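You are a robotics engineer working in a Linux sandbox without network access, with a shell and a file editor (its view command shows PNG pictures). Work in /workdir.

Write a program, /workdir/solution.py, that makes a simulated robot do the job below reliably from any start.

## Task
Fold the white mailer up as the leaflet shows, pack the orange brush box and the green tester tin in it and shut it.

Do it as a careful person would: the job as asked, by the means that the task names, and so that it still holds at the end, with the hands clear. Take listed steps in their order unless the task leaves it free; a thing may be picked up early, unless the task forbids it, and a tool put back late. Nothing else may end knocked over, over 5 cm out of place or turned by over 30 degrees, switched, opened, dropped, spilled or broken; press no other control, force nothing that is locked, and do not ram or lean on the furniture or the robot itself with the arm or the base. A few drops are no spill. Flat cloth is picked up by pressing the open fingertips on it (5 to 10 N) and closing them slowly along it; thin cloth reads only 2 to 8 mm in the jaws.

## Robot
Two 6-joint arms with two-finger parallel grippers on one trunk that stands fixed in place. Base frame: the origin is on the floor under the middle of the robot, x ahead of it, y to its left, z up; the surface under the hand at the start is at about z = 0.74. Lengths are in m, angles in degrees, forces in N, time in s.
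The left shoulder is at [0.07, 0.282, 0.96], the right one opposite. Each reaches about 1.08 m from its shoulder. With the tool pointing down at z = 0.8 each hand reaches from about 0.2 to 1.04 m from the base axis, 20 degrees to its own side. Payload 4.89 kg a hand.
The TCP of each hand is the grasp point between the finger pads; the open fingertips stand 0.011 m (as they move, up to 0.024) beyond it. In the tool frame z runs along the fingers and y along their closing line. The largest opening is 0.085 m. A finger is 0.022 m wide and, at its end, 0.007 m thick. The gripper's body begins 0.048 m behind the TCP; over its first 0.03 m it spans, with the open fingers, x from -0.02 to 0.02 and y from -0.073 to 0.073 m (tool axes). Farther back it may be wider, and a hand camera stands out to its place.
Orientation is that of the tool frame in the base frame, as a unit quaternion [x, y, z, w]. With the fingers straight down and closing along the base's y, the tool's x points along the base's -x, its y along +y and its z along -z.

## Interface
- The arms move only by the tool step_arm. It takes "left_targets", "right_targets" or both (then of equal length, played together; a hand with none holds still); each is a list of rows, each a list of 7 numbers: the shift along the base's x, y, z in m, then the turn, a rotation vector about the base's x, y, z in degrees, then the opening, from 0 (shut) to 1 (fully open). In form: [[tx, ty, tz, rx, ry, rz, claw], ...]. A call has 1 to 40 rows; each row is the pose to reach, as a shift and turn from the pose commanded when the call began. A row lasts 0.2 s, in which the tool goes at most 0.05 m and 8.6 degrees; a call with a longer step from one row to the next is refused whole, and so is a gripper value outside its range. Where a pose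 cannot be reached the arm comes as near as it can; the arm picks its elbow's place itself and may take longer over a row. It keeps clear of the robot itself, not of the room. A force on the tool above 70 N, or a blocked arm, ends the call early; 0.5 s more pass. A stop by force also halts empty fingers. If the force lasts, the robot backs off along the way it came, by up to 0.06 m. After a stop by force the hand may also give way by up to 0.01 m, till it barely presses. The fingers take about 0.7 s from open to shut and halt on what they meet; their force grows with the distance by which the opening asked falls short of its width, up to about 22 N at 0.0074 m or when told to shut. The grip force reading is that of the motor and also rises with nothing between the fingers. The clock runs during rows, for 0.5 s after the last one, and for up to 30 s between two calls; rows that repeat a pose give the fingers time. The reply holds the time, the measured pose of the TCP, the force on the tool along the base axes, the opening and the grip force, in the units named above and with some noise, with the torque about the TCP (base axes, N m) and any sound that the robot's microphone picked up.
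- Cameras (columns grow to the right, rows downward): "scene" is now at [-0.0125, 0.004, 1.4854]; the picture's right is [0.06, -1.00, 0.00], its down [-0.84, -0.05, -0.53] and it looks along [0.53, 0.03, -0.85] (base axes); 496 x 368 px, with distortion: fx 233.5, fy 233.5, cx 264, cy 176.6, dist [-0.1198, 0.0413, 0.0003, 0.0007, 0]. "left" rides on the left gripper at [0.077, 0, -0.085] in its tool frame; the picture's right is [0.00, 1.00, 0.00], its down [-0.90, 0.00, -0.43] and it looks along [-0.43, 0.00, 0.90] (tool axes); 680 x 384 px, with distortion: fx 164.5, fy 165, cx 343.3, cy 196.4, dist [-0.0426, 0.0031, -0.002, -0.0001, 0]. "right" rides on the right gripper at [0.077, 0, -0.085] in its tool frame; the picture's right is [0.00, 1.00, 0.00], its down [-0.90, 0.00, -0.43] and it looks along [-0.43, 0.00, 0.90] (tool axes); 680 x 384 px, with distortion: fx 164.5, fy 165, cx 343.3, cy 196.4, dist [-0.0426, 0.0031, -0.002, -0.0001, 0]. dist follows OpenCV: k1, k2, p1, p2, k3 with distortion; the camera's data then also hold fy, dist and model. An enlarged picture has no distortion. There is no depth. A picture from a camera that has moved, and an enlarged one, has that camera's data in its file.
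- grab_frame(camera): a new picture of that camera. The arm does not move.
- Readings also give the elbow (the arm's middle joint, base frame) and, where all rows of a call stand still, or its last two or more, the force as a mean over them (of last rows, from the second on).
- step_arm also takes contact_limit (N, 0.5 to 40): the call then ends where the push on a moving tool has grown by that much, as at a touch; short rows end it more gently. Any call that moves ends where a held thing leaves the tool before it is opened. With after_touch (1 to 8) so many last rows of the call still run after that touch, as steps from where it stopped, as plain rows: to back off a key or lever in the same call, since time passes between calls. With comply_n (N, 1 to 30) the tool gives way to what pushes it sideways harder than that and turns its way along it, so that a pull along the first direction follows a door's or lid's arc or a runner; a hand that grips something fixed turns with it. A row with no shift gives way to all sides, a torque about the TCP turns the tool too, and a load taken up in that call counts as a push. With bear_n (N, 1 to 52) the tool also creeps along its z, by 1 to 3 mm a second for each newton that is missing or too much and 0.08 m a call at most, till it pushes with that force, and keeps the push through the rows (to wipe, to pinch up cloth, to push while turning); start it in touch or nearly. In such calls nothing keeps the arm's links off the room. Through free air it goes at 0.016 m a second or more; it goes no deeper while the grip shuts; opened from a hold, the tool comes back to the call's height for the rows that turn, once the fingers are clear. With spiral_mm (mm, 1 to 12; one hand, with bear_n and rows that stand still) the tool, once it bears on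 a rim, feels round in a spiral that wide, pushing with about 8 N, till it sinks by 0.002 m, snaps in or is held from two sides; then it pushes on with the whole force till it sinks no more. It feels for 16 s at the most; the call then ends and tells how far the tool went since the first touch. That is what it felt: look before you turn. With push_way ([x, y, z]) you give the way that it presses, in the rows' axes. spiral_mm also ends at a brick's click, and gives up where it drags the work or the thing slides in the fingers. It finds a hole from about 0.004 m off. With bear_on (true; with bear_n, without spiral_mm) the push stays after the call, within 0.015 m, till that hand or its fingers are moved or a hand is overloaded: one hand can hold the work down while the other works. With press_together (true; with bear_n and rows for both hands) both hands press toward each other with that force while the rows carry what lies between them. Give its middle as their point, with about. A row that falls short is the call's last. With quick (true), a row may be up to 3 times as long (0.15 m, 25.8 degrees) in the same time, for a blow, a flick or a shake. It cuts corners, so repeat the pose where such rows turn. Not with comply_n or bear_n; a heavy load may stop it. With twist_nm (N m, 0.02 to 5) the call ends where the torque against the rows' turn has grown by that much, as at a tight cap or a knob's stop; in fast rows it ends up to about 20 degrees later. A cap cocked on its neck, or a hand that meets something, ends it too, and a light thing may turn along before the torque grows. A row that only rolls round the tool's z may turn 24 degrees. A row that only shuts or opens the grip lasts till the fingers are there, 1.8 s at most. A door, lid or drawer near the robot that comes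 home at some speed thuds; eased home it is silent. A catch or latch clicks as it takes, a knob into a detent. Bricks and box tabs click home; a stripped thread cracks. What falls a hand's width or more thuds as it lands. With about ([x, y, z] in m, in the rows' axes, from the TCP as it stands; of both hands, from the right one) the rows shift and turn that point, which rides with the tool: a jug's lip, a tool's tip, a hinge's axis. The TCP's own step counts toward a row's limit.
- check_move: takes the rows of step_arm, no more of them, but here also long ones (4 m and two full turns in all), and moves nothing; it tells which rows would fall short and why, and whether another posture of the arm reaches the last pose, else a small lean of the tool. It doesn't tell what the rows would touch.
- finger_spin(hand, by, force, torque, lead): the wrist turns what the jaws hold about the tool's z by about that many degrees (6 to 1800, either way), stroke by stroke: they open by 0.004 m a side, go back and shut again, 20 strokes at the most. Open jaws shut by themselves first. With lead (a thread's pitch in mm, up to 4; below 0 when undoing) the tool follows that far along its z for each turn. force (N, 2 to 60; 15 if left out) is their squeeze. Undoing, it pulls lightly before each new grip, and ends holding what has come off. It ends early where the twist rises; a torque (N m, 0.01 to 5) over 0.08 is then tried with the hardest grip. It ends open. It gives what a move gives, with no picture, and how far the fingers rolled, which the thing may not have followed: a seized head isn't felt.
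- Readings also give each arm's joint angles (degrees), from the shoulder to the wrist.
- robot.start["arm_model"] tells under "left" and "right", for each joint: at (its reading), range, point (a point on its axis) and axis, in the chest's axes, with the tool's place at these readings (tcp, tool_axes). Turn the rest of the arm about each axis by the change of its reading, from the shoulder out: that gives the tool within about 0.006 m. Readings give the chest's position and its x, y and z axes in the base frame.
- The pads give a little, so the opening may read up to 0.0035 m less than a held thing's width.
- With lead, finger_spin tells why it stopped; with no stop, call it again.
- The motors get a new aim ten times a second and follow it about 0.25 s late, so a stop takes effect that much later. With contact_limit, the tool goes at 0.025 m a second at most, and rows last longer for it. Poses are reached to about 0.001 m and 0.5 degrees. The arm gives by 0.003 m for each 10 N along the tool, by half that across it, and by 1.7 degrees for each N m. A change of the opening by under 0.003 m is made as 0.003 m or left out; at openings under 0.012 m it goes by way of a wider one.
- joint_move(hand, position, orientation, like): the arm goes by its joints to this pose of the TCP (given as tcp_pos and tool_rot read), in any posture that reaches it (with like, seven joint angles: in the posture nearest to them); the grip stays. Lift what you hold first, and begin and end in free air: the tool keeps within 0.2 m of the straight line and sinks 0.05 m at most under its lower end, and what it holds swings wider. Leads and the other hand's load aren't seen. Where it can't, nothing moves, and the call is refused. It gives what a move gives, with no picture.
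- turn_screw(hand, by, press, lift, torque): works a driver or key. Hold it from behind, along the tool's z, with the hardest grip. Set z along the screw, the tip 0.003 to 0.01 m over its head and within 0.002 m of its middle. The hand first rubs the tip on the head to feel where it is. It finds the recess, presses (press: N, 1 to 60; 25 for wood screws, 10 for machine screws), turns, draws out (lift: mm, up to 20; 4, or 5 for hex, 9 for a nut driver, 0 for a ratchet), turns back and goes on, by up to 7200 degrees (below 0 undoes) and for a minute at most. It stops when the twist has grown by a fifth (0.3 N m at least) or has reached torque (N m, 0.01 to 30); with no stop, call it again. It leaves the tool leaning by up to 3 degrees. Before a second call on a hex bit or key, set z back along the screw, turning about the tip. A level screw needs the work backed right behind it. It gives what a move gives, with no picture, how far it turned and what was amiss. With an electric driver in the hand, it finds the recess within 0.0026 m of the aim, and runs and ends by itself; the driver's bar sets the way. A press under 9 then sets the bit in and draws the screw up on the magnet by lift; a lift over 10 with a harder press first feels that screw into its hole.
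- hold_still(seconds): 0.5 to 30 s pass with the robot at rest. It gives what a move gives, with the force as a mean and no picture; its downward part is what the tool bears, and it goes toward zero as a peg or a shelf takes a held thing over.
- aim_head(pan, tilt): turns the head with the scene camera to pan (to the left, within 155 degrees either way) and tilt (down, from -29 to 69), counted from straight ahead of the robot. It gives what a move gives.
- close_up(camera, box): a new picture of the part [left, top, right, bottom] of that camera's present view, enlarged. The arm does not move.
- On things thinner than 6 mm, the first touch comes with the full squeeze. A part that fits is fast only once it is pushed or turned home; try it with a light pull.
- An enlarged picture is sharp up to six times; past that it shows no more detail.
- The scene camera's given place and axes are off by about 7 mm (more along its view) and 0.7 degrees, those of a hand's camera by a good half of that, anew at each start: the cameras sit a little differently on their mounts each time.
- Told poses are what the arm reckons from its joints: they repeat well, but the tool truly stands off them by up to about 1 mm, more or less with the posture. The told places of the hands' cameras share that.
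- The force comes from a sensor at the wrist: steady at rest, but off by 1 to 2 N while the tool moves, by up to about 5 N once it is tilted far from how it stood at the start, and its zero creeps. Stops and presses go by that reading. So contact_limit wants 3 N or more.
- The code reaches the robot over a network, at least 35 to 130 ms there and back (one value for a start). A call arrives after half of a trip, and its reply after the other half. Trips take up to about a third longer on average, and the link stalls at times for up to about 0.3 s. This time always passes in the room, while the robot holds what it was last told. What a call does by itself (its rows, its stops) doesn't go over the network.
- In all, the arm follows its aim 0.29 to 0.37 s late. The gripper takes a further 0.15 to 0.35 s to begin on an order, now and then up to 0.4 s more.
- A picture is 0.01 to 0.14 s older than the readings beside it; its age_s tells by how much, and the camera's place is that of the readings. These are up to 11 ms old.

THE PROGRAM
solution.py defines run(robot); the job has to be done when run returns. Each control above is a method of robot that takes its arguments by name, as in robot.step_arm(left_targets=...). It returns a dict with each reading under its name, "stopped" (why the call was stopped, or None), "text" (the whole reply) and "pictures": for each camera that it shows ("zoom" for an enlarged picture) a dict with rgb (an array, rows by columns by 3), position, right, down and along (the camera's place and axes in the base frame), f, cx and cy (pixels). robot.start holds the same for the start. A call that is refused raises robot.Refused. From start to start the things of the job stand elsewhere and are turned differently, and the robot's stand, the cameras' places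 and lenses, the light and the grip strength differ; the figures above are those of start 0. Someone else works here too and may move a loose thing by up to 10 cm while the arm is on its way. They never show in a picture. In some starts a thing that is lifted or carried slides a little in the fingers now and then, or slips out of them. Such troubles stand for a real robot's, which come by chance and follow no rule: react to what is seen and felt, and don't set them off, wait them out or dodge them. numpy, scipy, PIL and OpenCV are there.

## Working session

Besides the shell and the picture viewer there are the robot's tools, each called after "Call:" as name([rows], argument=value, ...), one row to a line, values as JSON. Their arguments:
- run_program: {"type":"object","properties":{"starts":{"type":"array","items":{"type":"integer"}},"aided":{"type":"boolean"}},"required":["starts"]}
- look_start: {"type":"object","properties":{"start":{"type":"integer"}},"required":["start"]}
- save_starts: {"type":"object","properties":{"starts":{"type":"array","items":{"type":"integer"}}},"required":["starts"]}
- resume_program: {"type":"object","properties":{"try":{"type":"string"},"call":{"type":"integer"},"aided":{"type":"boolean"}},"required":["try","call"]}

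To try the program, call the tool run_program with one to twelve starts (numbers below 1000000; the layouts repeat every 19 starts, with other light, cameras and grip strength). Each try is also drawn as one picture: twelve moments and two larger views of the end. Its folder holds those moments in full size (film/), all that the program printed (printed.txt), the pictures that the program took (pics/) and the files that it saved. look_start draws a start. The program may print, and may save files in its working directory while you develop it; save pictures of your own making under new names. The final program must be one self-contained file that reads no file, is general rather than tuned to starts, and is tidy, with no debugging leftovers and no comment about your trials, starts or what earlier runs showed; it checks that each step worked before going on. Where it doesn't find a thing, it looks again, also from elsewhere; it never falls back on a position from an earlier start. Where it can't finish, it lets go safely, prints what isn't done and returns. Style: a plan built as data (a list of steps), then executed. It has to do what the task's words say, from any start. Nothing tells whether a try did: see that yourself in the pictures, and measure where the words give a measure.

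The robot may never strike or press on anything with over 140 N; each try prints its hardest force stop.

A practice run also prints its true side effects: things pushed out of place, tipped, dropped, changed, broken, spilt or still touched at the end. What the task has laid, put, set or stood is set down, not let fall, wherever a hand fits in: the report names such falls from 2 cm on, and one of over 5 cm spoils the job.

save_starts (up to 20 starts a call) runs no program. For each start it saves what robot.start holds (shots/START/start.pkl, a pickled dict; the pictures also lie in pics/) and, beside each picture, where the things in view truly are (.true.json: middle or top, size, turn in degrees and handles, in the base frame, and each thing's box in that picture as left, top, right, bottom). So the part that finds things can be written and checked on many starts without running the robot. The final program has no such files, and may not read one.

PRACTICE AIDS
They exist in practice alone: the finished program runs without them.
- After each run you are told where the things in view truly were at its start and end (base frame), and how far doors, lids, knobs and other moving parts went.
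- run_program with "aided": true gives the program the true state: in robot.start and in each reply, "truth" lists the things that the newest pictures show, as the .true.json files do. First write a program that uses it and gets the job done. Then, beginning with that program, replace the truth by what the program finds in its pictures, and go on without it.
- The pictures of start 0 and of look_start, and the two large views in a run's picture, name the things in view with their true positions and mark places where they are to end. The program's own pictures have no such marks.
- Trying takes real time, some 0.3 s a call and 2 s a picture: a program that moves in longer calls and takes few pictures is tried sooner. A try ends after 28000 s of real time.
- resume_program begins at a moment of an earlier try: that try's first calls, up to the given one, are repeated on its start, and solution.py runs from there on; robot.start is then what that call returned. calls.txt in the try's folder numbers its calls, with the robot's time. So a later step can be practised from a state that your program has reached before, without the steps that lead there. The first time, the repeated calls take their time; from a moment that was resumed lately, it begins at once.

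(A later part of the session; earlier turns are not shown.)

```bash
cd /workdir/src; cat f_table.py g_poses.py h_layout.py i_eyes.py
```

```text
# ---------------------------------------------------------------- room on the table

FLAT_RIM = RIM_POINTS[RIM_CUT][::2]


def signed_distance(mask, cell):
    """Distance from the masked cells; below 0 inside them."""
    return cell * (ndimage.distance_transform_edt(~mask) - ndimage.distance_transform_edt(mask))


class Table:
    """A map of the table top around the flat blank: how far each cell is from things and edges."""

    def __init__(self, view, blank, things):
        self.top = top = TopView(np.array([520, -40, blank.origin[2]]), 560, 4)
        colours, shown = top.draw(view, view.rgb)
        ours = panel_at(blank.from_base(top.points)) >= 0
        for thing, frame in things.items():
            foot = frame.to_base(thing.outline)
            lid = view.eye + (foot - view.eye) * (1 + 1.3 * thing.height / (view.eye[2] - frame.origin[2]))
            ours |= self.hull(np.vstack([foot, lid]))
        beside = signed_distance(ours, top.cell)
        logs = cv2.GaussianBlur(np.log(colours + 6), (0, 0), 0.8)
        wood = self.bare_wood(logs, shown, beside)
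        self.on_table, self.walls = self.bounds(logs, wood, shown & (beside > 14), blank.origin)
        blocked = ndimage.binary_erosion(self.on_table, iterations=3, border_value=1) & ~wood & (beside > 14)
        pieces, count = ndimage.label(ndimage.binary_opening(blocked, np.ones((5, 5))))
        sizes = ndimage.sum_labels(blocked, pieces, np.arange(count + 1))
        self.to_things = signed_distance((pieces > 0) & (sizes[pieces] > 60), top.cell)
        self.to_edge = -signed_distance(self.on_table, top.cell)

    def hull(self, points):
        mask = np.zeros(self.top.points.shape[:2], np.uint8)
        cv2.fillConvexPoly(mask, cv2.convexHull(np.round(self.top.cells(points)[:, ::-1]).astype(np.int32)), 1)
        return mask > 0

    def room(self, shapes):
        """How far each cell is from these convex shapes."""
        return signed_distance(np.any([self.hull(shape) for shape in shapes], 0), self.top.cell)

    @staticmethod
    def bare_wood(logs, shown, beside):
        """The cells that look like the wood by the blank and join it without a sharp edge between."""
        tones = np.dstack([logs[..., 1], logs[..., 0] - logs[..., 1], logs[..., 2] - logs[..., 1]])
        ring = (beside > 12) & (beside < 36) & shown
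        off = tones - np.median(tones[ring], 0)
        steep = np.linalg.norm([np.gradient(logs[..., i], axis=axis) for i in range(3) for axis in (0, 1)], axis=0)
        alike = (off[..., 0] > -0.7) & (off[..., 0] < 0.4) & (np.abs(off[..., 1]) < 0.1) & (np.abs(off[..., 2]) < 0.13)
        smooth = alike & shown & (steep < max(0.06, 3 * np.median(steep[ring])))
        pieces, count = ndimage.label(ndimage.binary_opening(smooth, np.ones((4, 4))))
        votes = np.bincount(pieces[ring & (np.abs(off[..., 0]) < 0.12)], minlength=count + 1)
        return ndimage.binary_dilation((pieces > 0) & (votes[pieces] > 0.02 * ring.sum()))

    def bounds(self, logs, wood, usable, middle):
        """The cells within the table's left and near edges, and the planes beyond which a wall may stand."""
        top = self.top
        out, along = np.arange(60, 520, 4.0), np.arange(-420, 420, 4.0)

        def edge_lengths(heading):
            normal, side = rot(Z, heading).T[:2]
            line = middle + out[:, None, None] * normal + along[:, None] * side
            inner, outer = (sample(logs, top.cells(line + shift * normal)[..., ::-1]) for shift in (-7, 7))
            step = np.clip((np.linalg.norm(inner - outer, axis=-1) - 0.1) / 0.15, 0, 1)
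            step = step * top.read(wood, line - 16 * normal) * top.read(usable, line + 7 * normal)
            return 4 * ndimage.grey_opening(ndimage.uniform_filter1d(step, 3), (1, 32)).sum(1)

        lengths = {heading: edge_lengths(heading) for heading in range(65, 245)}
        square = max(range(65, 155), key=lambda left: lengths[left].max() ** 2 + lengths[left + 90].max() ** 2)
        offsets = top.points - middle
        within = np.ones(wood.shape, bool)
        for heading in (square, square + 90):
            if lengths[heading].max() > 120:
                first = np.argmax(lengths[heading] > 0.6 * lengths[heading].max())
                within &= offsets @ rot(Z, heading)[:, 0] < out[first + lengths[heading][first:first + 5].argmax()]
        normals = [rot(Z, heading)[:, 0] for heading in (square - 90, square - 180) if abs(heading) < 65]
        return within, [(normal, np.percentile(top.points[wood & within] @ normal, 99.7)) for normal in normals]

    def clearance(self, points):
        """Room between points and whatever stands on the table; tall things lean back like the leaflet."""
        things = self.top.read(self.to_things, points) + 0.45 * (points[..., 2] - self.top.corner[2])
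        return np.min([things, *(depth - points @ normal for normal, depth in self.walls)], 0)

    def support(self, points):
        return self.top.read(self.to_edge, points)



# ---------------------------------------------------------------- poses at the mailer (of the right hand)

FRONT_CREASE, BACK_CREASE = np.array([0, -53.5, 0.8]), np.array([0, 53.5, 0.8])
LID_CREASE = np.array([0, 51.5, 54])
INNER_FINGER = 1


def touching(axes, opening, point, normal, finger=0):
    """The pose whose fingertip lies against the face through point; finger is its side along the tool's y."""
    profile = [(9, 0, 0), (9, 7, 0), (11, 0, 2), (11, 7, 2), (7.5, 12.5, 7)]
    corners = np.array([[face * x, side * (opening / 2 + y), -z] for x, y, z in profile for face in (-1, 1)
                        for side in ((finger,) if finger else (-1, 1))]) @ axes.T
    pad = axes[:, 1] * finger * opening / 2
    return Pose(point - pad + normal * (CARD / 2 - ((corners - pad) @ normal).min()), axes, opening)


def on_card(u, v, axes, opening):
    """The pose whose fingertips rest on card that lies flat."""
    return Pose([u, v, CARD + 11 * abs(axes[2, 0]) + (opening / 2 + 7) * abs(axes[2, 1])], axes, opening)


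FLOOR_HOLD = on_card(5, 28, rot(Z, 60) @ tool(35, 0, 0), 50)
MIDDLE_HOLD = on_card(0, -8, tool(0, -12), 70)
SIDE_HOLD = on_card(170, 0, tool(30, 0, 0), 60)
FRONT_EDGE = Pose([25, -120.7, 0], tool())
LID_WEDGE = Pose([45, 232, 12.5], rot(Z, 18) @ tool(61, 0, 180))
SIDE_WEDGE = Pose([176, -3, 8.5], tool(50))
WALL_SEAT = Pose([83, -5, 58.5], tool(0, -12))
BACKSTOP = touching(rot(Z, 16) @ tool(60), 0, np.array([10, 52, 32]), V)
LID_PRESS = Pose([0, -30, 54], tool(), 60)
BEHIND_BRUSH = Pose([0, 28, 9], tool(0, -20), 50)
LOOK_INSIDE = Pose([0, -30, 95], tool(0, 0, 0), 40)
LOOK_AT_LID = Pose([150, 45, 110], tool(35), FULL_OPENING)


def front_grip(angle, boxed=False):
    """Astride the front wall as it stands at that angle; boxed, between the side walls."""
    pose = Pose([25, -53.5, 25], tool(15, 0, 0), 24) if boxed else Pose([35, -53.5, 22], tool(25, 0, 0), 30)
    return pose.turned(U, 90 - angle, FRONT_CREASE)


def front_way(grip):
    """From beside the mailer, where the hand hides little of it, to just above that grip."""
    return [grip.by(u=80, v=-25, z=110), grip.by(v=-8, z=70), grip.by(z=45)]


def lid_grip(angle, height=130):
    return Pose([55, 53.5, height], tool(45, 0, 0), 44).turned(U, angle - 90, BACK_CREASE)


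def lid_push(angle):
    """Behind the lid's far end, with the back wall at that angle."""
    along, inward = rot(U, angle).T[1:]
    gap = 10 * abs(cos(angle)) + 7.5 * sin(angle) + 14 * max(0, cos(angle))
    behind = Pose(BACK_CREASE + 48 * U + 178 * along - gap * inward - Z, tool(55, 0, 180))
    return Pose(behind.tip, behind.toward(LID_WEDGE, np.interp(angle, [20, 75], [1, 0])).axes)


def ear_push(end, angle):
    """Outside the front ear (end -1) or the back ear (end 1), folded in by that angle."""
    along, outward = np.array([cos(angle), -end * sin(angle), 0]), np.array([sin(angle), end * cos(angle), 0])
    dodge = np.interp(angle, [60, 147], [0, 1]) * (end > 0)
    hinge = np.array([83.4, end * 54.3, 11 + 1.5 * dodge])
    return touching(tool(40, -20 * dodge), 0, hinge + np.interp(angle, [30, 80], [38, 34]) * along, outward)


def side_push(angle, opening=0):
    """Under the side panels as they rise, still in one plane, to that angle."""
    along, inward = rot(V, -angle).T[::2]
    return touching(tool(50, -np.interp(angle, [30, 90], [0, 10])), opening,
                    np.array([85.8, -3, 0.8]) + 92 * along, -inward, INNER_FINGER)


def side_roll(angle):
    """One finger turns the inner wall over by that angle while the other backs the outer wall."""
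    inward, along = rot(V, -angle).T[::2] * [[-1], [1]]
    point = (np.array([85.8, -3, 54.8]) + 4.8 * rot(V, -angle / 2)[:, 2]
             + np.interp(angle, [90, 150], [33, 44]) * along)
    lean = np.interp(angle, [30, 90, 125], [50, 30, 0])
    shut = touching(tool(lean, -10), 0, point, -inward, INNER_FINGER)
    opening = (87 - shut.tip[0]) / cos(lean) if angle >= 90 else 45
    return touching(shut.axes, opening, point, -inward, INNER_FINGER)


def wing_push(angle):
    """Outside the wing of the upright lid, folded in by that angle."""
    along, outward = np.array([cos(angle), -sin(angle), 0]), np.array([sin(angle), cos(angle), 0])
    axes = rot(Z, np.interp(angle, [0, 60, 150, 175], [12, 0, -35, -45])) @ tool(np.interp(angle, [120, 175], [50, 57]))
    return touching(axes, 0, np.array([77.5, 54, 90]) + 30 * along, outward)


def flap_push(angle):
    """Behind the flap of the upright lid, folded in by that angle."""
    outward, along = rot(U, angle).T[1:]
    return touching(tool(40, np.interp(angle, [0, 60], [15, 0])), 0, np.array([25, 53.5, 158.5]) + 34 * along, outward)


def flap_tuck(lid, flap):
    """The near finger on the flap, with lid and flap at these angles; late in the way, the far one lies on the lid."""
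    outward, along = rot(U, lid + flap).T[1:]
    point = LID_CREASE + 104.5 * rot(U, lid)[:, 2] + 33 * along
    return touching(tool(0, min(-12, 48 - lid), 0), 48, point, outward, 1)


def lid_lower(lid, lean, opening):
    """The far finger on the lid at that angle, the near one clear of the flap."""
    outward, along = rot(U, lid).T[1:]
    return touching(tool(0, lean, 0), opening, LID_CREASE + 55 * along, outward, -1)


def thing_grip(thing):
    """The hand on a thing, in the frame that it has in the mailer."""
    return Pose([0, 0, 6], tool(0, -15), 80) if thing is TIN else Pose([0, 0, 3.5], tool(0, 0, 0), 62)


# ---------------------------------------------------------------- where to work

BODY_FRONT = 105


def hand_balls(pose):
    """Middles and radii of balls that cover the hand and its wrist."""
    pad = pose.opening / 2
    balls = np.array([[0, side * y, -back, radius] for side in (-1, 1)
                      for y, back, radius in ((pad + 4, 10, 13), (pad + 12, 50, 22), (38, 95, 30))]
                     + [[80, 0, -128, 30], [-40, 0, -128, 25], [0, 0, -175, 42], [0, 0, -262, 65]])
    return pose.tip + balls[:, :3] @ pose.axes.T, balls[:, 3]


def lack(margins, wanted):
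    """The cost of the least of these margins; it grows steeply as that falls below what is wanted."""
    return np.maximum(wanted - margins.min(-1), 0) ** 2


def between(start, end, share):
    return Frame(*(start.place + share * (end.place - start.place)), start.origin[2])


def rectangle(half_width, near, far):
    return np.array([[u, v, 0] for u in (-half_width, half_width) for v in (near, far)])


class Work:
    """The outermost poses of a step, for the hand that acts and for the one that helps, and the card that bears on the table."""

    def __init__(self, acting, helping, bearing=rectangle(75, -50, 55)):
        self.acting, self.helping, self.bearing = acting, helping, bearing

    def by(self, hand):
        return ([(hand, pose.of(hand)) for pose in self.acting]
                + [(OTHER[hand], pose.of(OTHER[hand])) for pose in self.helping])


FRONT_HOLD, LID_HOLD = [front_grip(85), front_way(front_grip(85))[0]], [lid_grip(85).back(110)]
LIFT_WORK = Work([LID_WEDGE, LID_WEDGE.by(u=90, v=25), lid_push(100), lid_push(37).by(u=130)], [*FRONT_HOLD, MIDDLE_HOLD],
                 np.array([[-197, -20, 0], [-197, 48, 0], [-90, -50, 0], [70, -50, 0], [70, 100, 0]]))
BACK_WORK = Work([lid_push(38), lid_push(38).by(u=130), lid_push(150), lid_push(65).by(u=130)], [SIDE_HOLD],
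                 np.array([[-180, -40, 0], [-180, 40, 0]]))
FLAP_WORK = Work([flap_push(-25).by(u=60), flap_push(30).by(u=130)], LID_HOLD)
TUCK_WORK = Work([flap_tuck(62, 108)], [BACKSTOP.by(u=120, v=35)])
SIDE_WORK = Work([SIDE_WEDGE, SIDE_WEDGE.by(u=34), SIDE_WEDGE.by(u=49, z=32), side_push(60), side_roll(150), ear_push(-1, -25).by(u=35), ear_push(1, 150),
                  wing_push(-25).by(u=70), wing_push(172)], FRONT_HOLD + LID_HOLD)


class Layout:
    """Chooses where the mailer is to be while its lid lies flat and once that is up, and where things can wait."""

    def __init__(self, table, blank, start):
        self.table, self.blank = table, blank
        self.shoulders = {hand: 1000 * np.add(start["chest position"], start["arm_model"][hand]["point"][0]) for hand in HANDS}
        points = table.top.points[::2, ::2].reshape(-1, 1, 3)
        self.origins = points[(table.support(points) > 20) & (table.clearance(points) > 20)][:, None]
        self.spots, self.least = {}, {}
        for stage in ("box", "flat"):
            self.least[stage], self.spots[stage] = self.cheapest(partial(self.spot_cost, stage), range(-115, -49, 5))

    def cheapest(self, cost, yaws):
        """The least cost and its frame; cost is given frames that hold all origins at once."""
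        best = []
        for yaw in yaws:
            many = Frame(0, 0, yaw, 0)
            many.origin = self.origins
            costs = cost(many)
            best.append((costs.min(), *self.origins[costs.argmin(), 0, :2], yaw))
        return min(best)[0], Frame(*min(best)[1:], self.blank.origin[2])

    def wrist_joints(self, frame, hand, pose):
        """The forearm's end and the wrist's middle joint, and how far that end is out from and above the shoulder."""
        fingers = frame.axes @ pose.axes[:, 2]
        wrist = frame.to_base([pose.tcp]) - 242 * fingers
        x, y, _ = np.moveaxis(wrist - self.shoulders[hand], -1, 0)
        pan = np.arctan2(y, x) - SIDE[hand] * np.arcsin(127 / np.maximum(np.hypot(x, y), 127))
        outward = np.stack([np.cos(pan), np.sin(pan), 0 * pan], -1)
        across = np.cross(Z, outward)
        middle = wrist - 100 * unit(np.cross(fingers, across))
        end = middle - SIDE[hand] * 127 * across
        reach = end - self.shoulders[hand]
        return end, middle, (reach * outward).sum(-1), reach[..., 2]

    def pose_cost(self, frame, poses):
        """Grows as these poses come near things, the wall, the robot's body and the ends of its reach."""
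        room, reach = [], []
        for hand, pose in poses:
            middles, radii = hand_balls(pose)
            end, middle, out, up = self.wrist_joints(frame, hand, pose)
            middles, radii = np.concatenate([frame.to_base(middles), end, middle], -2), np.append(radii, [65, 60])
            room.append(self.table.clearance(middles) - radii)
            reach += [out - 150, 810 - np.hypot(out, up), middles[..., 0] - radii - BODY_FRONT]
        return lack(np.concatenate(room, -1), 20) + lack(np.concatenate(reach, -1), 25)

    @staticmethod
    def distance(frame, other):
        return np.linalg.norm(frame.to_base([0 * Z])[..., 0, :] - other.origin, axis=-1)

    def work_cost(self, frame, work, hand):
        bearing = frame.to_base(work.bearing * (SIDE[hand], 1, 1))
        return self.pose_cost(frame, work.by(hand)) + lack(self.table.support(bearing), 15)

    def hand_for(self, frame, work):
        return min(HANDS, key=lambda hand: self.work_cost(frame, work, hand))

    def spot_cost(self, stage, frame):
        if stage == "flat":
            either_hand, outline = [LIFT_WORK], FLAT_RIM
            cost = 0.1 * self.distance(frame, self.spots["box"]) + 0.02 * (frame.yaw + 90) ** 2
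        else:
            either_hand, outline = [BACK_WORK, FLAP_WORK, TUCK_WORK], rectangle(200, -55, 55)
            bearing = [[-90, -60, 0], [-90, 60, 0], [197, -48, 0], [197, 48, 0]]
            cost = (0.4 * self.distance(frame, Frame(480, 0, -90, self.blank.origin[2])) + 0.2 * (frame.yaw + 90) ** 2
                    + self.pose_cost(frame, SIDE_WORK.by("left") + SIDE_WORK.by("right"))
                    + lack(self.table.support(frame.to_base(bearing)), 15))
        return (cost + sum(np.minimum(*(self.work_cost(frame, work, hand) for hand in HANDS)) for work in either_hand)
                + lack(self.table.clearance(frame.to_base(outline)), 15))

    def accepts(self, stage, frame):
        """Whether the mailer can stay where it is for this stage; if so, that becomes its spot."""
        if self.spot_cost(stage, frame) > self.least[stage] + 15 and gap_between(frame, self.spots[stage]) > 8:
            return False
        self.spots[stage] = frame
        return True

    def carry_path(self, start, stage):
        """Frames along which the mailer comes to its spot without brushing anything."""
        end, outline = self.spots[stage], FLAT_RIM if stage == "flat" else rectangle(200, -55, 55)
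        count = math.ceil(max(abs(end.yaw - start.yaw) / 12, np.linalg.norm(end.origin - start.origin) / 50))
        path = []
        for straight in (between(start, end, i / count) for i in range(1, count)):
            path.append(self.cheapest(lambda frame: (
                lack(self.table.clearance(frame.to_base(outline)), 10) + self.distance(frame, straight)
                + lack(self.table.support(frame.to_base(rectangle(45, -25, 60))), 15)), [straight.yaw])[1])
        return path + [end]

    @staticmethod
    def low_parts(frame, work, hand):
        """Points around those parts of the hands that come near the table in this work."""
        middles, radii = (np.concatenate(part) for part in zip(*(hand_balls(pose.of(hand)) for pose in work.acting)))
        low = middles[:, 2] - radii < 24
        return frame.to_base(middles[low, None] + radii[low, None, None] * rectangle(1, -1, 1)).reshape(-1, 3)

    def swept(self, mailer, stage):
        """Convex shapes that cover all that the mailer and the hands will yet pass over."""
        flat, box = self.spots["flat"] if stage == "flat" else mailer, self.spots["box"]
        shapes = [box.to_base(rectangle(150, -85, 200)), *(self.low_parts(box, SIDE_WORK, hand) for hand in HANDS)]
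        shapes += [frame.to_base(rectangle(205, -65, 65)) for frame in (flat, *self.carry_path(flat, "box"))]
        if stage == "flat":
            shapes += [frame.to_base(FLAT_RIM) for frame in (mailer, *self.carry_path(mailer, "flat"))]
            shapes += [self.low_parts(flat, LIFT_WORK, self.hand_for(flat, LIFT_WORK)), mailer.to_base(rectangle(50, -140, 0))]
        return shapes

    @staticmethod
    def camera_turn(frame, hand, grip):
        """How far the hand's camera is turned from the way that suits the wrist best."""
        camera = frame.axes @ grip.axes[:, 0]
        return abs(wrap(math.degrees(math.atan2(camera[1], camera[0])) - 180 - 25 * SIDE[hand]))

    def grip_cost(self, frame, hand, grip):
        crossing = SIDE[hand] * frame.to_base([grip.tip])[..., 1]
        return (self.pose_cost(frame, [(hand, grip)]) + (self.camera_turn(frame, hand, grip) / 30) ** 4
                + lack(200 - crossing, 25) + 0.05 * crossing[..., 0])

    def hand_at_front(self, frame):
        """The hand to raise the front wall: where nothing else counts, the one toward which that wall points."""
        def cost(hand):
            edge = FRONT_EDGE.of(hand)
            return (self.grip_cost(frame, hand, edge) + self.grip_cost(frame, OTHER[hand], FLOOR_HOLD.of(OTHER[hand]))
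                    + lack(self.table.support(frame.to_base([edge.tip])), 15) + SIDE[hand] * (frame.axes @ FRONT_EDGE.tip)[1])

        return min(HANDS, key=cost)

    def best_grip(self, thing, frame, hand, in_the_way):
        """The cost and the pose, in the thing's frame, of this hand's easiest way to take it."""
        choices = []
        for turn in range(0, 360, 30 if thing is TIN else 180):
            grip = thing_grip(thing).of(hand).turned(Z, turn, 0 * Z)
            middles, radii = hand_balls(grip)
            gaps = np.linalg.norm(frame.to_base(middles)[:, None] - in_the_way, axis=-1).min(1) - radii
            choices.append((self.grip_cost(frame, hand, grip) + lack(gaps, 15), turn, grip))
        return min(choices)[::2]

    def parking(self, thing, frame, hand, grip, room):
        """The cost of the nearest frame out of the way to which that grip can take the thing, and that frame."""
        def cost(spot):
            outline = spot.to_base(thing.outline)
            return (self.grip_cost(spot, hand, grip) + self.distance(spot, frame)
                    + 4 * (lack(self.table.top.read(room, outline), 22) + lack(self.table.support(outline), 18)
                           + lack(self.table.clearance(outline), 20)))

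        return self.cheapest(cost, frame.yaw + np.array([0] if thing is TIN else range(-90, 91, 15)))


# ---------------------------------------------------------------- looking

TABLE_HEIGHT = 740


class Eyes:
    """Takes pictures, corrected for how each camera sits on its mount."""

    def __init__(self, robot):
        self.robot, self.scene = robot, None
        self.fixes = {camera: np.zeros(6) for camera in ("scene", *HANDS)}

    def view(self, camera):
        view = View(self.robot.grab_frame(camera=camera)["pictures"][camera], self.fixes[camera])
        if camera == "scene":
            self.scene = view
        return view

    def aim(self, pan, tilt):
        self.robot.aim_head(pan=pan, tilt=tilt)
        return self.view("scene")

    def zoom(self, points, margin):
        """The part of the head's view that shows these points, with that margin around them."""
        size = np.array(self.scene.rgb.shape[1::-1])
        pixels = np.clip(self.scene.project(points), 0, size)
        half = np.ptp(pixels, axis=0) / 2 + margin * self.scene.scale(points.mean(0))
        half = size * min(0.5, (half / size).max())
        middle = np.clip((pixels.min(0) + pixels.max(0)) / 2, half, size - half)
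        box = [int(round(edge)) for edge in (*(middle - half), *(middle + half))]
        return View(self.robot.close_up(camera="scene", box=box)["pictures"]["zoom"], self.fixes["scene"])
```

```bash
cd /workdir/src; sed -n 1,300p j_job.py
```

```text
# ---------------------------------------------------------------- the job

class Job:
    """What the robot knows of the mailer and the things, and the skills that it works them with."""

    def __init__(self, robot):
        self.robot, self.arms, self.eyes = robot, Arms(robot, TABLE_HEIGHT), Eyes(robot)
        self.mailer, self.angles, self.things, self.packed = None, {}, {}, set()
        self.layout, self.tabs_home = None, dict.fromkeys(HANDS, 0)

    # ---- finding

    def survey(self):
        """Find the blank, feel the table's height, set the cameras right and map the table."""
        for hand in HANDS:
            self.arms.rest(hand)
        self.mailer = self.find_blank()
        self.things = {thing: self.find(thing) for thing in (BRUSH, TIN)}
        self.mailer = Frame(*self.mailer.place, self.feel_table())
        self.set_cameras()
        self.things = {thing: self.find(thing) for thing in self.things}
        self.layout = Layout(Table(self.eyes.view("scene"), self.mailer, self.things), self.mailer, self.robot.start)

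    def find_blank(self):
        middle = Frame(470, -40, -90, TABLE_HEIGHT)
        for pan, tilt in ((0, 56), (20, 50), (-20, 50), (0, 64)):
            view = self.eyes.aim(pan, tilt)
            blank = find_mailer(view, card_cues(view, middle.origin), middle, {}, 340, 180)
            view = self.eyes.zoom(blank.to_base(FLAT_RIM), 50)
            cues = card_cues(view, blank.to_base(60 * V))
            blank = find_mailer(view, cues, blank, {}, 20, 3)
            if np.mean(edge_support(view, cues, blank, {}, 12)[RIM_CUT] > 0) > 0.6:
                return blank
        raise Trouble("the white mailer is nowhere to be seen")

    def feel_table(self):
        """The table's height, from a touch on the blank where no thing lies."""
        places = self.mailer.to_base([[0, 0, 0], [0, 80, 0], [0, 160, 0]])
        place = max(places, key=lambda place: min(
            130, *(np.linalg.norm(place - frame.origin) for frame in self.things.values())))
        hand = "left" if place[1] > 0 else "right"
        self.arms.frame = Frame(*place[:2], -90, place[2])
        touch = Pose(0 * Z, tool())
        self.arms.come(hand, touch.by(z=35))
        if not self.arms.move(hand, touch.by(z=-30), step=2, contact_limit=3):
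            raise Trouble("no table is felt under the blank")
        self.arms.bear(hand, 3, -Z)
        height = self.arms.measured(hand).tip[2] - CARD
        self.arms.rest(hand)
        return height

    def set_cameras(self):
        views = [("scene", self.eyes.zoom(self.mailer.to_base(FLAT_RIM), 50))]
        x, y, z = self.mailer.to_base(60 * V)
        self.arms.frame = Frame(np.clip(x, 400, 560), np.clip(y, -50, 50), -90, z)
        for hand in HANDS:
            for u, height, camera in ((150, 150, -90), (0, 110, -20), (-100, 150, -90), (0, 110, -160)):
                pose = Pose([u, 0, height], tool(camera=camera), FULL_OPENING).of(hand)
                (self.arms.come if u > 0 else self.arms.travel)(hand, pose)
                views.append((hand, self.eyes.view(hand)))
            self.arms.rest(hand)
        views.append(("scene", self.eyes.zoom(self.mailer.to_base(FLAT_RIM), 50)))
        mailer, fixes, agreement = calibrate(views, self.mailer)
        if agreement < 0.55:
            raise Trouble("the pictures of the blank do not agree")
        self.mailer, self.eyes.fixes = mailer, fixes

    def sights(self, thing):
        """Views in which to seek a thing, each with the point to seek around and how far."""
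        height = self.mailer.origin[2]
        last = self.things[thing].origin if thing in self.things else np.array([520, -40, height])
        if thing in self.things:
            yield self.eyes.zoom(last[None], 150), last, 120
        yield self.eyes.view("scene"), np.array([520, -40, height]), 480
        quarters = sorted((np.array([x, y, height]) for x in (420, 640) for y in (180, -280)),
                          key=lambda quarter: np.linalg.norm(quarter - last))
        for quarter in quarters:
            yield self.eyes.zoom(quarter[None], 200), quarter, 250
        for quarter in quarters:
            self.arms.frame = Frame(min(quarter[0], 600), quarter[1], -90, height)
            yield self.view_from("left" if quarter[1] > 0 else "right", Pose(TRAVEL_HEIGHT * Z, tool(), FULL_OPENING)), quarter, 280

    def find(self, thing):
        for view, around, reach in self.sights(thing):
            frame = find_thing(view, thing, around, reach)
            if frame:
                return frame
        raise Trouble(f"the {thing.name} is nowhere to be seen")

    def card_points(self, unfolded=()):
        """Points all over the mailer as it is folded now, or with these panels laid open."""
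        turns, shifts = fold({**self.angles, **dict.fromkeys(unfolded, 0)})
        flat = np.array([[u, v, 0] for u in range(-195, 196, 15) for v in range(-105, 260, 15)])
        owner = np.concatenate([panel_at(flat), RIM_PANEL])
        points = np.einsum("nij,nj->ni", turns[owner], np.vstack([flat, RIM_POINTS])) + shifts[owner]
        return self.mailer.to_base(points[owner >= 0])

    def look(self, *doubtful):
        """Bring the mailer's place and folds up to date; gives how far it has moved."""
        def read(margin, reach, turn):
            view = self.eyes.zoom(np.vstack([self.card_points(), self.card_points(doubtful)]), margin)
            frame, angles, seen = read_mailer(view, self.mailer, self.angles, doubtful, reach, turn)
            found = seen > (0.6 if gap_between(self.mailer, frame) < 8 else 0.75)
            if found:
                self.mailer, self.angles, self.arms.frame = frame, angles, frame
            return found

        before, close = self.mailer, (40, 60, 15)
        if read(*close) or ((read(170, 140, 45) or read(400, 320, 180)) and read(*close)):
            return gap_between(before, self.mailer)
        raise Trouble("the mailer does not look as it should")

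    def view_from(self, hand, pose):
        self.arms.come(hand, pose.of(hand))
        view = self.eyes.view(hand)
        self.arms.rest(hand)
        return view

    # ---- checking

    def is_folded(self, wanted):
        """Whether these panels stand at least at these angles."""
        self.look(*wanted)
        return all(self.angles[name] >= least for name, least in wanted.items())

    def is_locked(self, hand):
        """A side wall springs back by a third unless its two tabs, which click home, hold it."""
        locked = self.is_folded({f"{hand} outer": 74 if self.tabs_home[hand] >= 2 else 86})
        if locked:
            self.angles.update(locked_angles(hand))
        return locked

    def is_packed(self, thing):
        self.look()
        frame = find_thing(self.view_from("right", LOOK_INSIDE), thing, self.mailer.to_base(CARD * Z), 75)
        self.packed.discard(thing)
        if not frame or (np.abs(self.mailer.from_base(frame.origin)[:2]) > (70, 45)).any():
            return False
        self.things[thing] = frame
        self.packed.add(thing)
        v = self.mailer.from_base(frame.to_base(thing.outline))[:, 1]
        return v.max() < -7 if thing is BRUSH else v.min() > -35

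    def is_shut(self, least):
        """From the head, a lid that has sprung up looks much like a shut one, so a hand looks from the side."""
        self.look("lid")
        view = self.view_from("right", LOOK_AT_LID)
        self.angles = seek_fold(view, card_cues(view, self.mailer.origin), self.mailer, self.angles, "lid")
        return self.angles["lid"] >= least

    # ---- the things

    def pick_up(self, thing, hand, grip):
        """Look at the thing from close by, take it and lift it a little; gives the pose in which it was taken."""
        arms, expected = self.arms, self.things[thing]
        arms.frame = expected
        arms.come(hand, grip.by(z=42))
        for _ in range(3):
            before, seen = self.things[thing], self.seen_from(hand, thing, self.things[thing], 130)
            if not seen:
                raise Trouble(f"the {hand} hand does not see the {thing.name}")
            arms.frame = self.things[thing] = seen
            if gap_between(expected, seen) > 40:
                raise Trouble(f"the {thing.name} has been moved")
            arms.travel(hand, grip.by(z=36))
            if gap_between(before, seen) < 6:
                break
        arms.travel(hand, grip.by(z=19))
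        if arms.move(hand, grip, step=4, contact_limit=5):
            raise Trouble(f"the fingers met something beside the {thing.name}")
        arms.grasp(hand, thing.width - 7, thing.width - 5, thing.width + 3)
        held = arms.at(hand)
        arms.move(hand, held.by(z=25), step=10)
        lifted = Frame(*arms.frame.place, arms.frame.origin[2] + 25)
        if thing is BRUSH and gap_between(lifted, self.seen_from(hand, thing, lifted, 60) or lifted) > 12:
            raise Trouble(f"the {thing.name} is not held by its middle")
        return held

    def seen_from(self, hand, thing, expected, reach):
        """The thing's frame if this hand's camera shows it, turned as nearly as can be like the one expected."""
        seen = find_thing(self.eyes.view(hand), thing, expected.origin, reach)
        return seen and Frame(*seen.origin[:2], expected.yaw + (thing is BRUSH) * wrap(seen.yaw - expected.yaw, 180),
                              expected.origin[2])

    def lower(self, hand, pose):
        """Lower what the hand holds toward that pose; tells whether it then stands there."""
        self.arms.move(hand, pose.by(z=-4), step=4, contact_limit=3.5)
        return self.arms.felt(hand).tip[2] < pose.tip[2] + 13

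    def obstacles(self, thing):
        others = [frame.to_base(other.outline + other.height * Z) for other, frame in self.things.items()
                  if other is not thing]
        return np.vstack([self.card_points(), *others])

    def park(self, thing, shapes):
        """Take the thing off these shapes."""
        layout, frame = self.layout, self.things[thing]
        shapes = shapes + [other_frame.to_base(rectangle(other.length / 2 + 25, -other.width / 2 - 25, other.width / 2 + 25))
                           for other, other_frame in self.things.items() if other is not thing]
        choices = []
        for hand in HANDS:
            taking, grip = layout.best_grip(thing, frame, hand, self.obstacles(thing))
            setting, spot = layout.parking(thing, frame, hand, grip, layout.table.room(shapes))
            choices.append((taking + setting, hand, grip, spot))
        _, hand, grip, spot = min(choices)
        card = self.card_points()
        way = np.linspace(frame.origin, spot.origin, 20)
        crossed = np.linalg.norm((card[:, None] - way)[..., :2], axis=-1).min(1) < thing.length / 2 + 25
        held = self.pick_up(thing, hand, grip)
        lifted = held.by(z=25 + (card[crossed, 2] - frame.origin[2]).max(initial=0))
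        self.arms.move(hand, lifted, step=20)
        self.arms.frame = self.things[thing] = spot
        self.arms.move(hand, lifted, step=15, turn=5)
        self.arms.move(hand, held.by(z=25), step=15)
        self.lower(hand, held)
        self.arms.release(hand, thing.width + 22)
        self.arms.rest(hand)

    def clear_way(self, stage):
        shapes = self.layout.swept(self.mailer, stage)
        room = self.layout.table.room(shapes)
        for thing in self.things.keys() - self.packed:
            self.things[thing] = self.find(thing)
        for thing in (BRUSH, TIN):
            if thing not in self.packed and self.layout.table.top.read(room, self.things[thing].to_base(thing.outline)).min() < 5:
                self.park(thing, shapes)
        self.arms.frame = self.mailer

    def put_in(self, thing, v, opening):
        """Lay the thing on the mailer's floor at that v."""
        arms = self.arms
        frame = self.things[thing] = self.things[thing] if thing in self.packed else self.find(thing)
        choices = [(*self.layout.best_grip(thing, frame, hand, self.obstacles(thing)), hand) for hand in HANDS]
        _, grip, hand = min(choices, key=lambda choice: choice[0])
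        held = self.pick_up(thing, hand, grip)
        arms.frame = self.mailer
        lifted, laid = arms.at(hand), thing_grip(thing).of(hand).opened(held.opening).by(v=v, z=CARD)
        way = [lifted, lifted.at_height(laid.tip[2] + 66), laid.by(z=66)]
        if thing not in self.packed:
            side = math.copysign(1, lifted.tip[0])
            beside = laid.by(u=side * (110 + thing.length / 2), v=-8)
            way = [lifted, lifted.by(u=side * max(0, 190 - side * lifted.tip[0])), beside.by(u=side * 45, z=25),
                   beside.by(u=side * 20, z=25), beside.by(z=66), laid.by(v=-8, z=66), laid.by(z=66)]
            arms.move(hand, *way[:3], step=20, turn=6)
            self.look()
        arms.move(hand, *way[-4:], step=15)
        if not self.lower(hand, laid):
            arms.move(hand, *reversed(way), step=15)
            raise Trouble(f"the {thing.name} does not go in")
        arms.release(hand, opening)
        self.packed.add(thing)
        arms.move(hand, arms.at(hand).by(v=-5, z=50), arms.at(hand).by(v=-35, z=90), step=15)
        arms.rest(hand)

    def pack_brush(self):
        """The fingers fit in only around the middle, so the brush box is laid there and pushed forward."""
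        if BRUSH not in self.packed or self.mailer.from_base(self.things[BRUSH].to_base(BRUSH.outline))[:, 1].max() > 14:
            self.put_in(BRUSH, -11, 40)
        self.approach("right", BEHIND_BRUSH.by(u=170, v=-60, z=90))
        self.follow("right", BEHIND_BRUSH.by(v=-60, z=90), BEHIND_BRUSH.by(v=-10, z=60), BEHIND_BRUSH.by(z=16), step=15)
        if self.follow("right", BEHIND_BRUSH, step=4, contact_limit=4):
            raise Trouble("the fingers do not get behind the brush box")
        self.follow("right", BEHIND_BRUSH.by(v=-25), step=3)
        self.follow("right", BEHIND_BRUSH.by(v=-18), BEHIND_BRUSH.by(v=-45, z=90), step=15)
        self.arms.rest("right")

    def pack_tin(self):
        self.put_in(TIN, 20, 66)

    # ---- holding and moving the mailer

    def withdraw(self, hand, u=0, v=0, z=0):
        """Step away, u counted toward the hand's own side, and go to rest."""
        self.arms.move(hand, self.arms.at(hand).by(SIDE[hand] * u, v, z), step=15)
        self.arms.rest(hand)

    def approach(self, hand, *path):
        """Come close to the mailer and make sure that it is still there."""
        self.arms.come(hand, *(pose.of(hand) for pose in path))
        if self.look() > 8:
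            raise Trouble("the mailer has been moved")

    def follow(self, hand, *path, **options):
        return self.arms.move(hand, *(pose.of(hand) for pose in path), **options)

    def hold_down(self, hand, pose, force):
        self.approach(hand, pose.by(z=25))
        self.follow(hand, pose.by(z=3), step=8)
        self.arms.bear(hand, force, -Z, bear_on=True)

    def pinch(self, hand, pose):
        self.follow(hand, pose, step=15)
        self.arms.grasp(hand, 0, CARD / 2, 3 * CARD)
        return pose.opened(0)

    def grip_front(self, hand):
        pose = front_grip(self.angles["front"], boxed=self.angles.get(f"{hand} outer", 0) > 80)
        beside, *way = front_way(pose)
```

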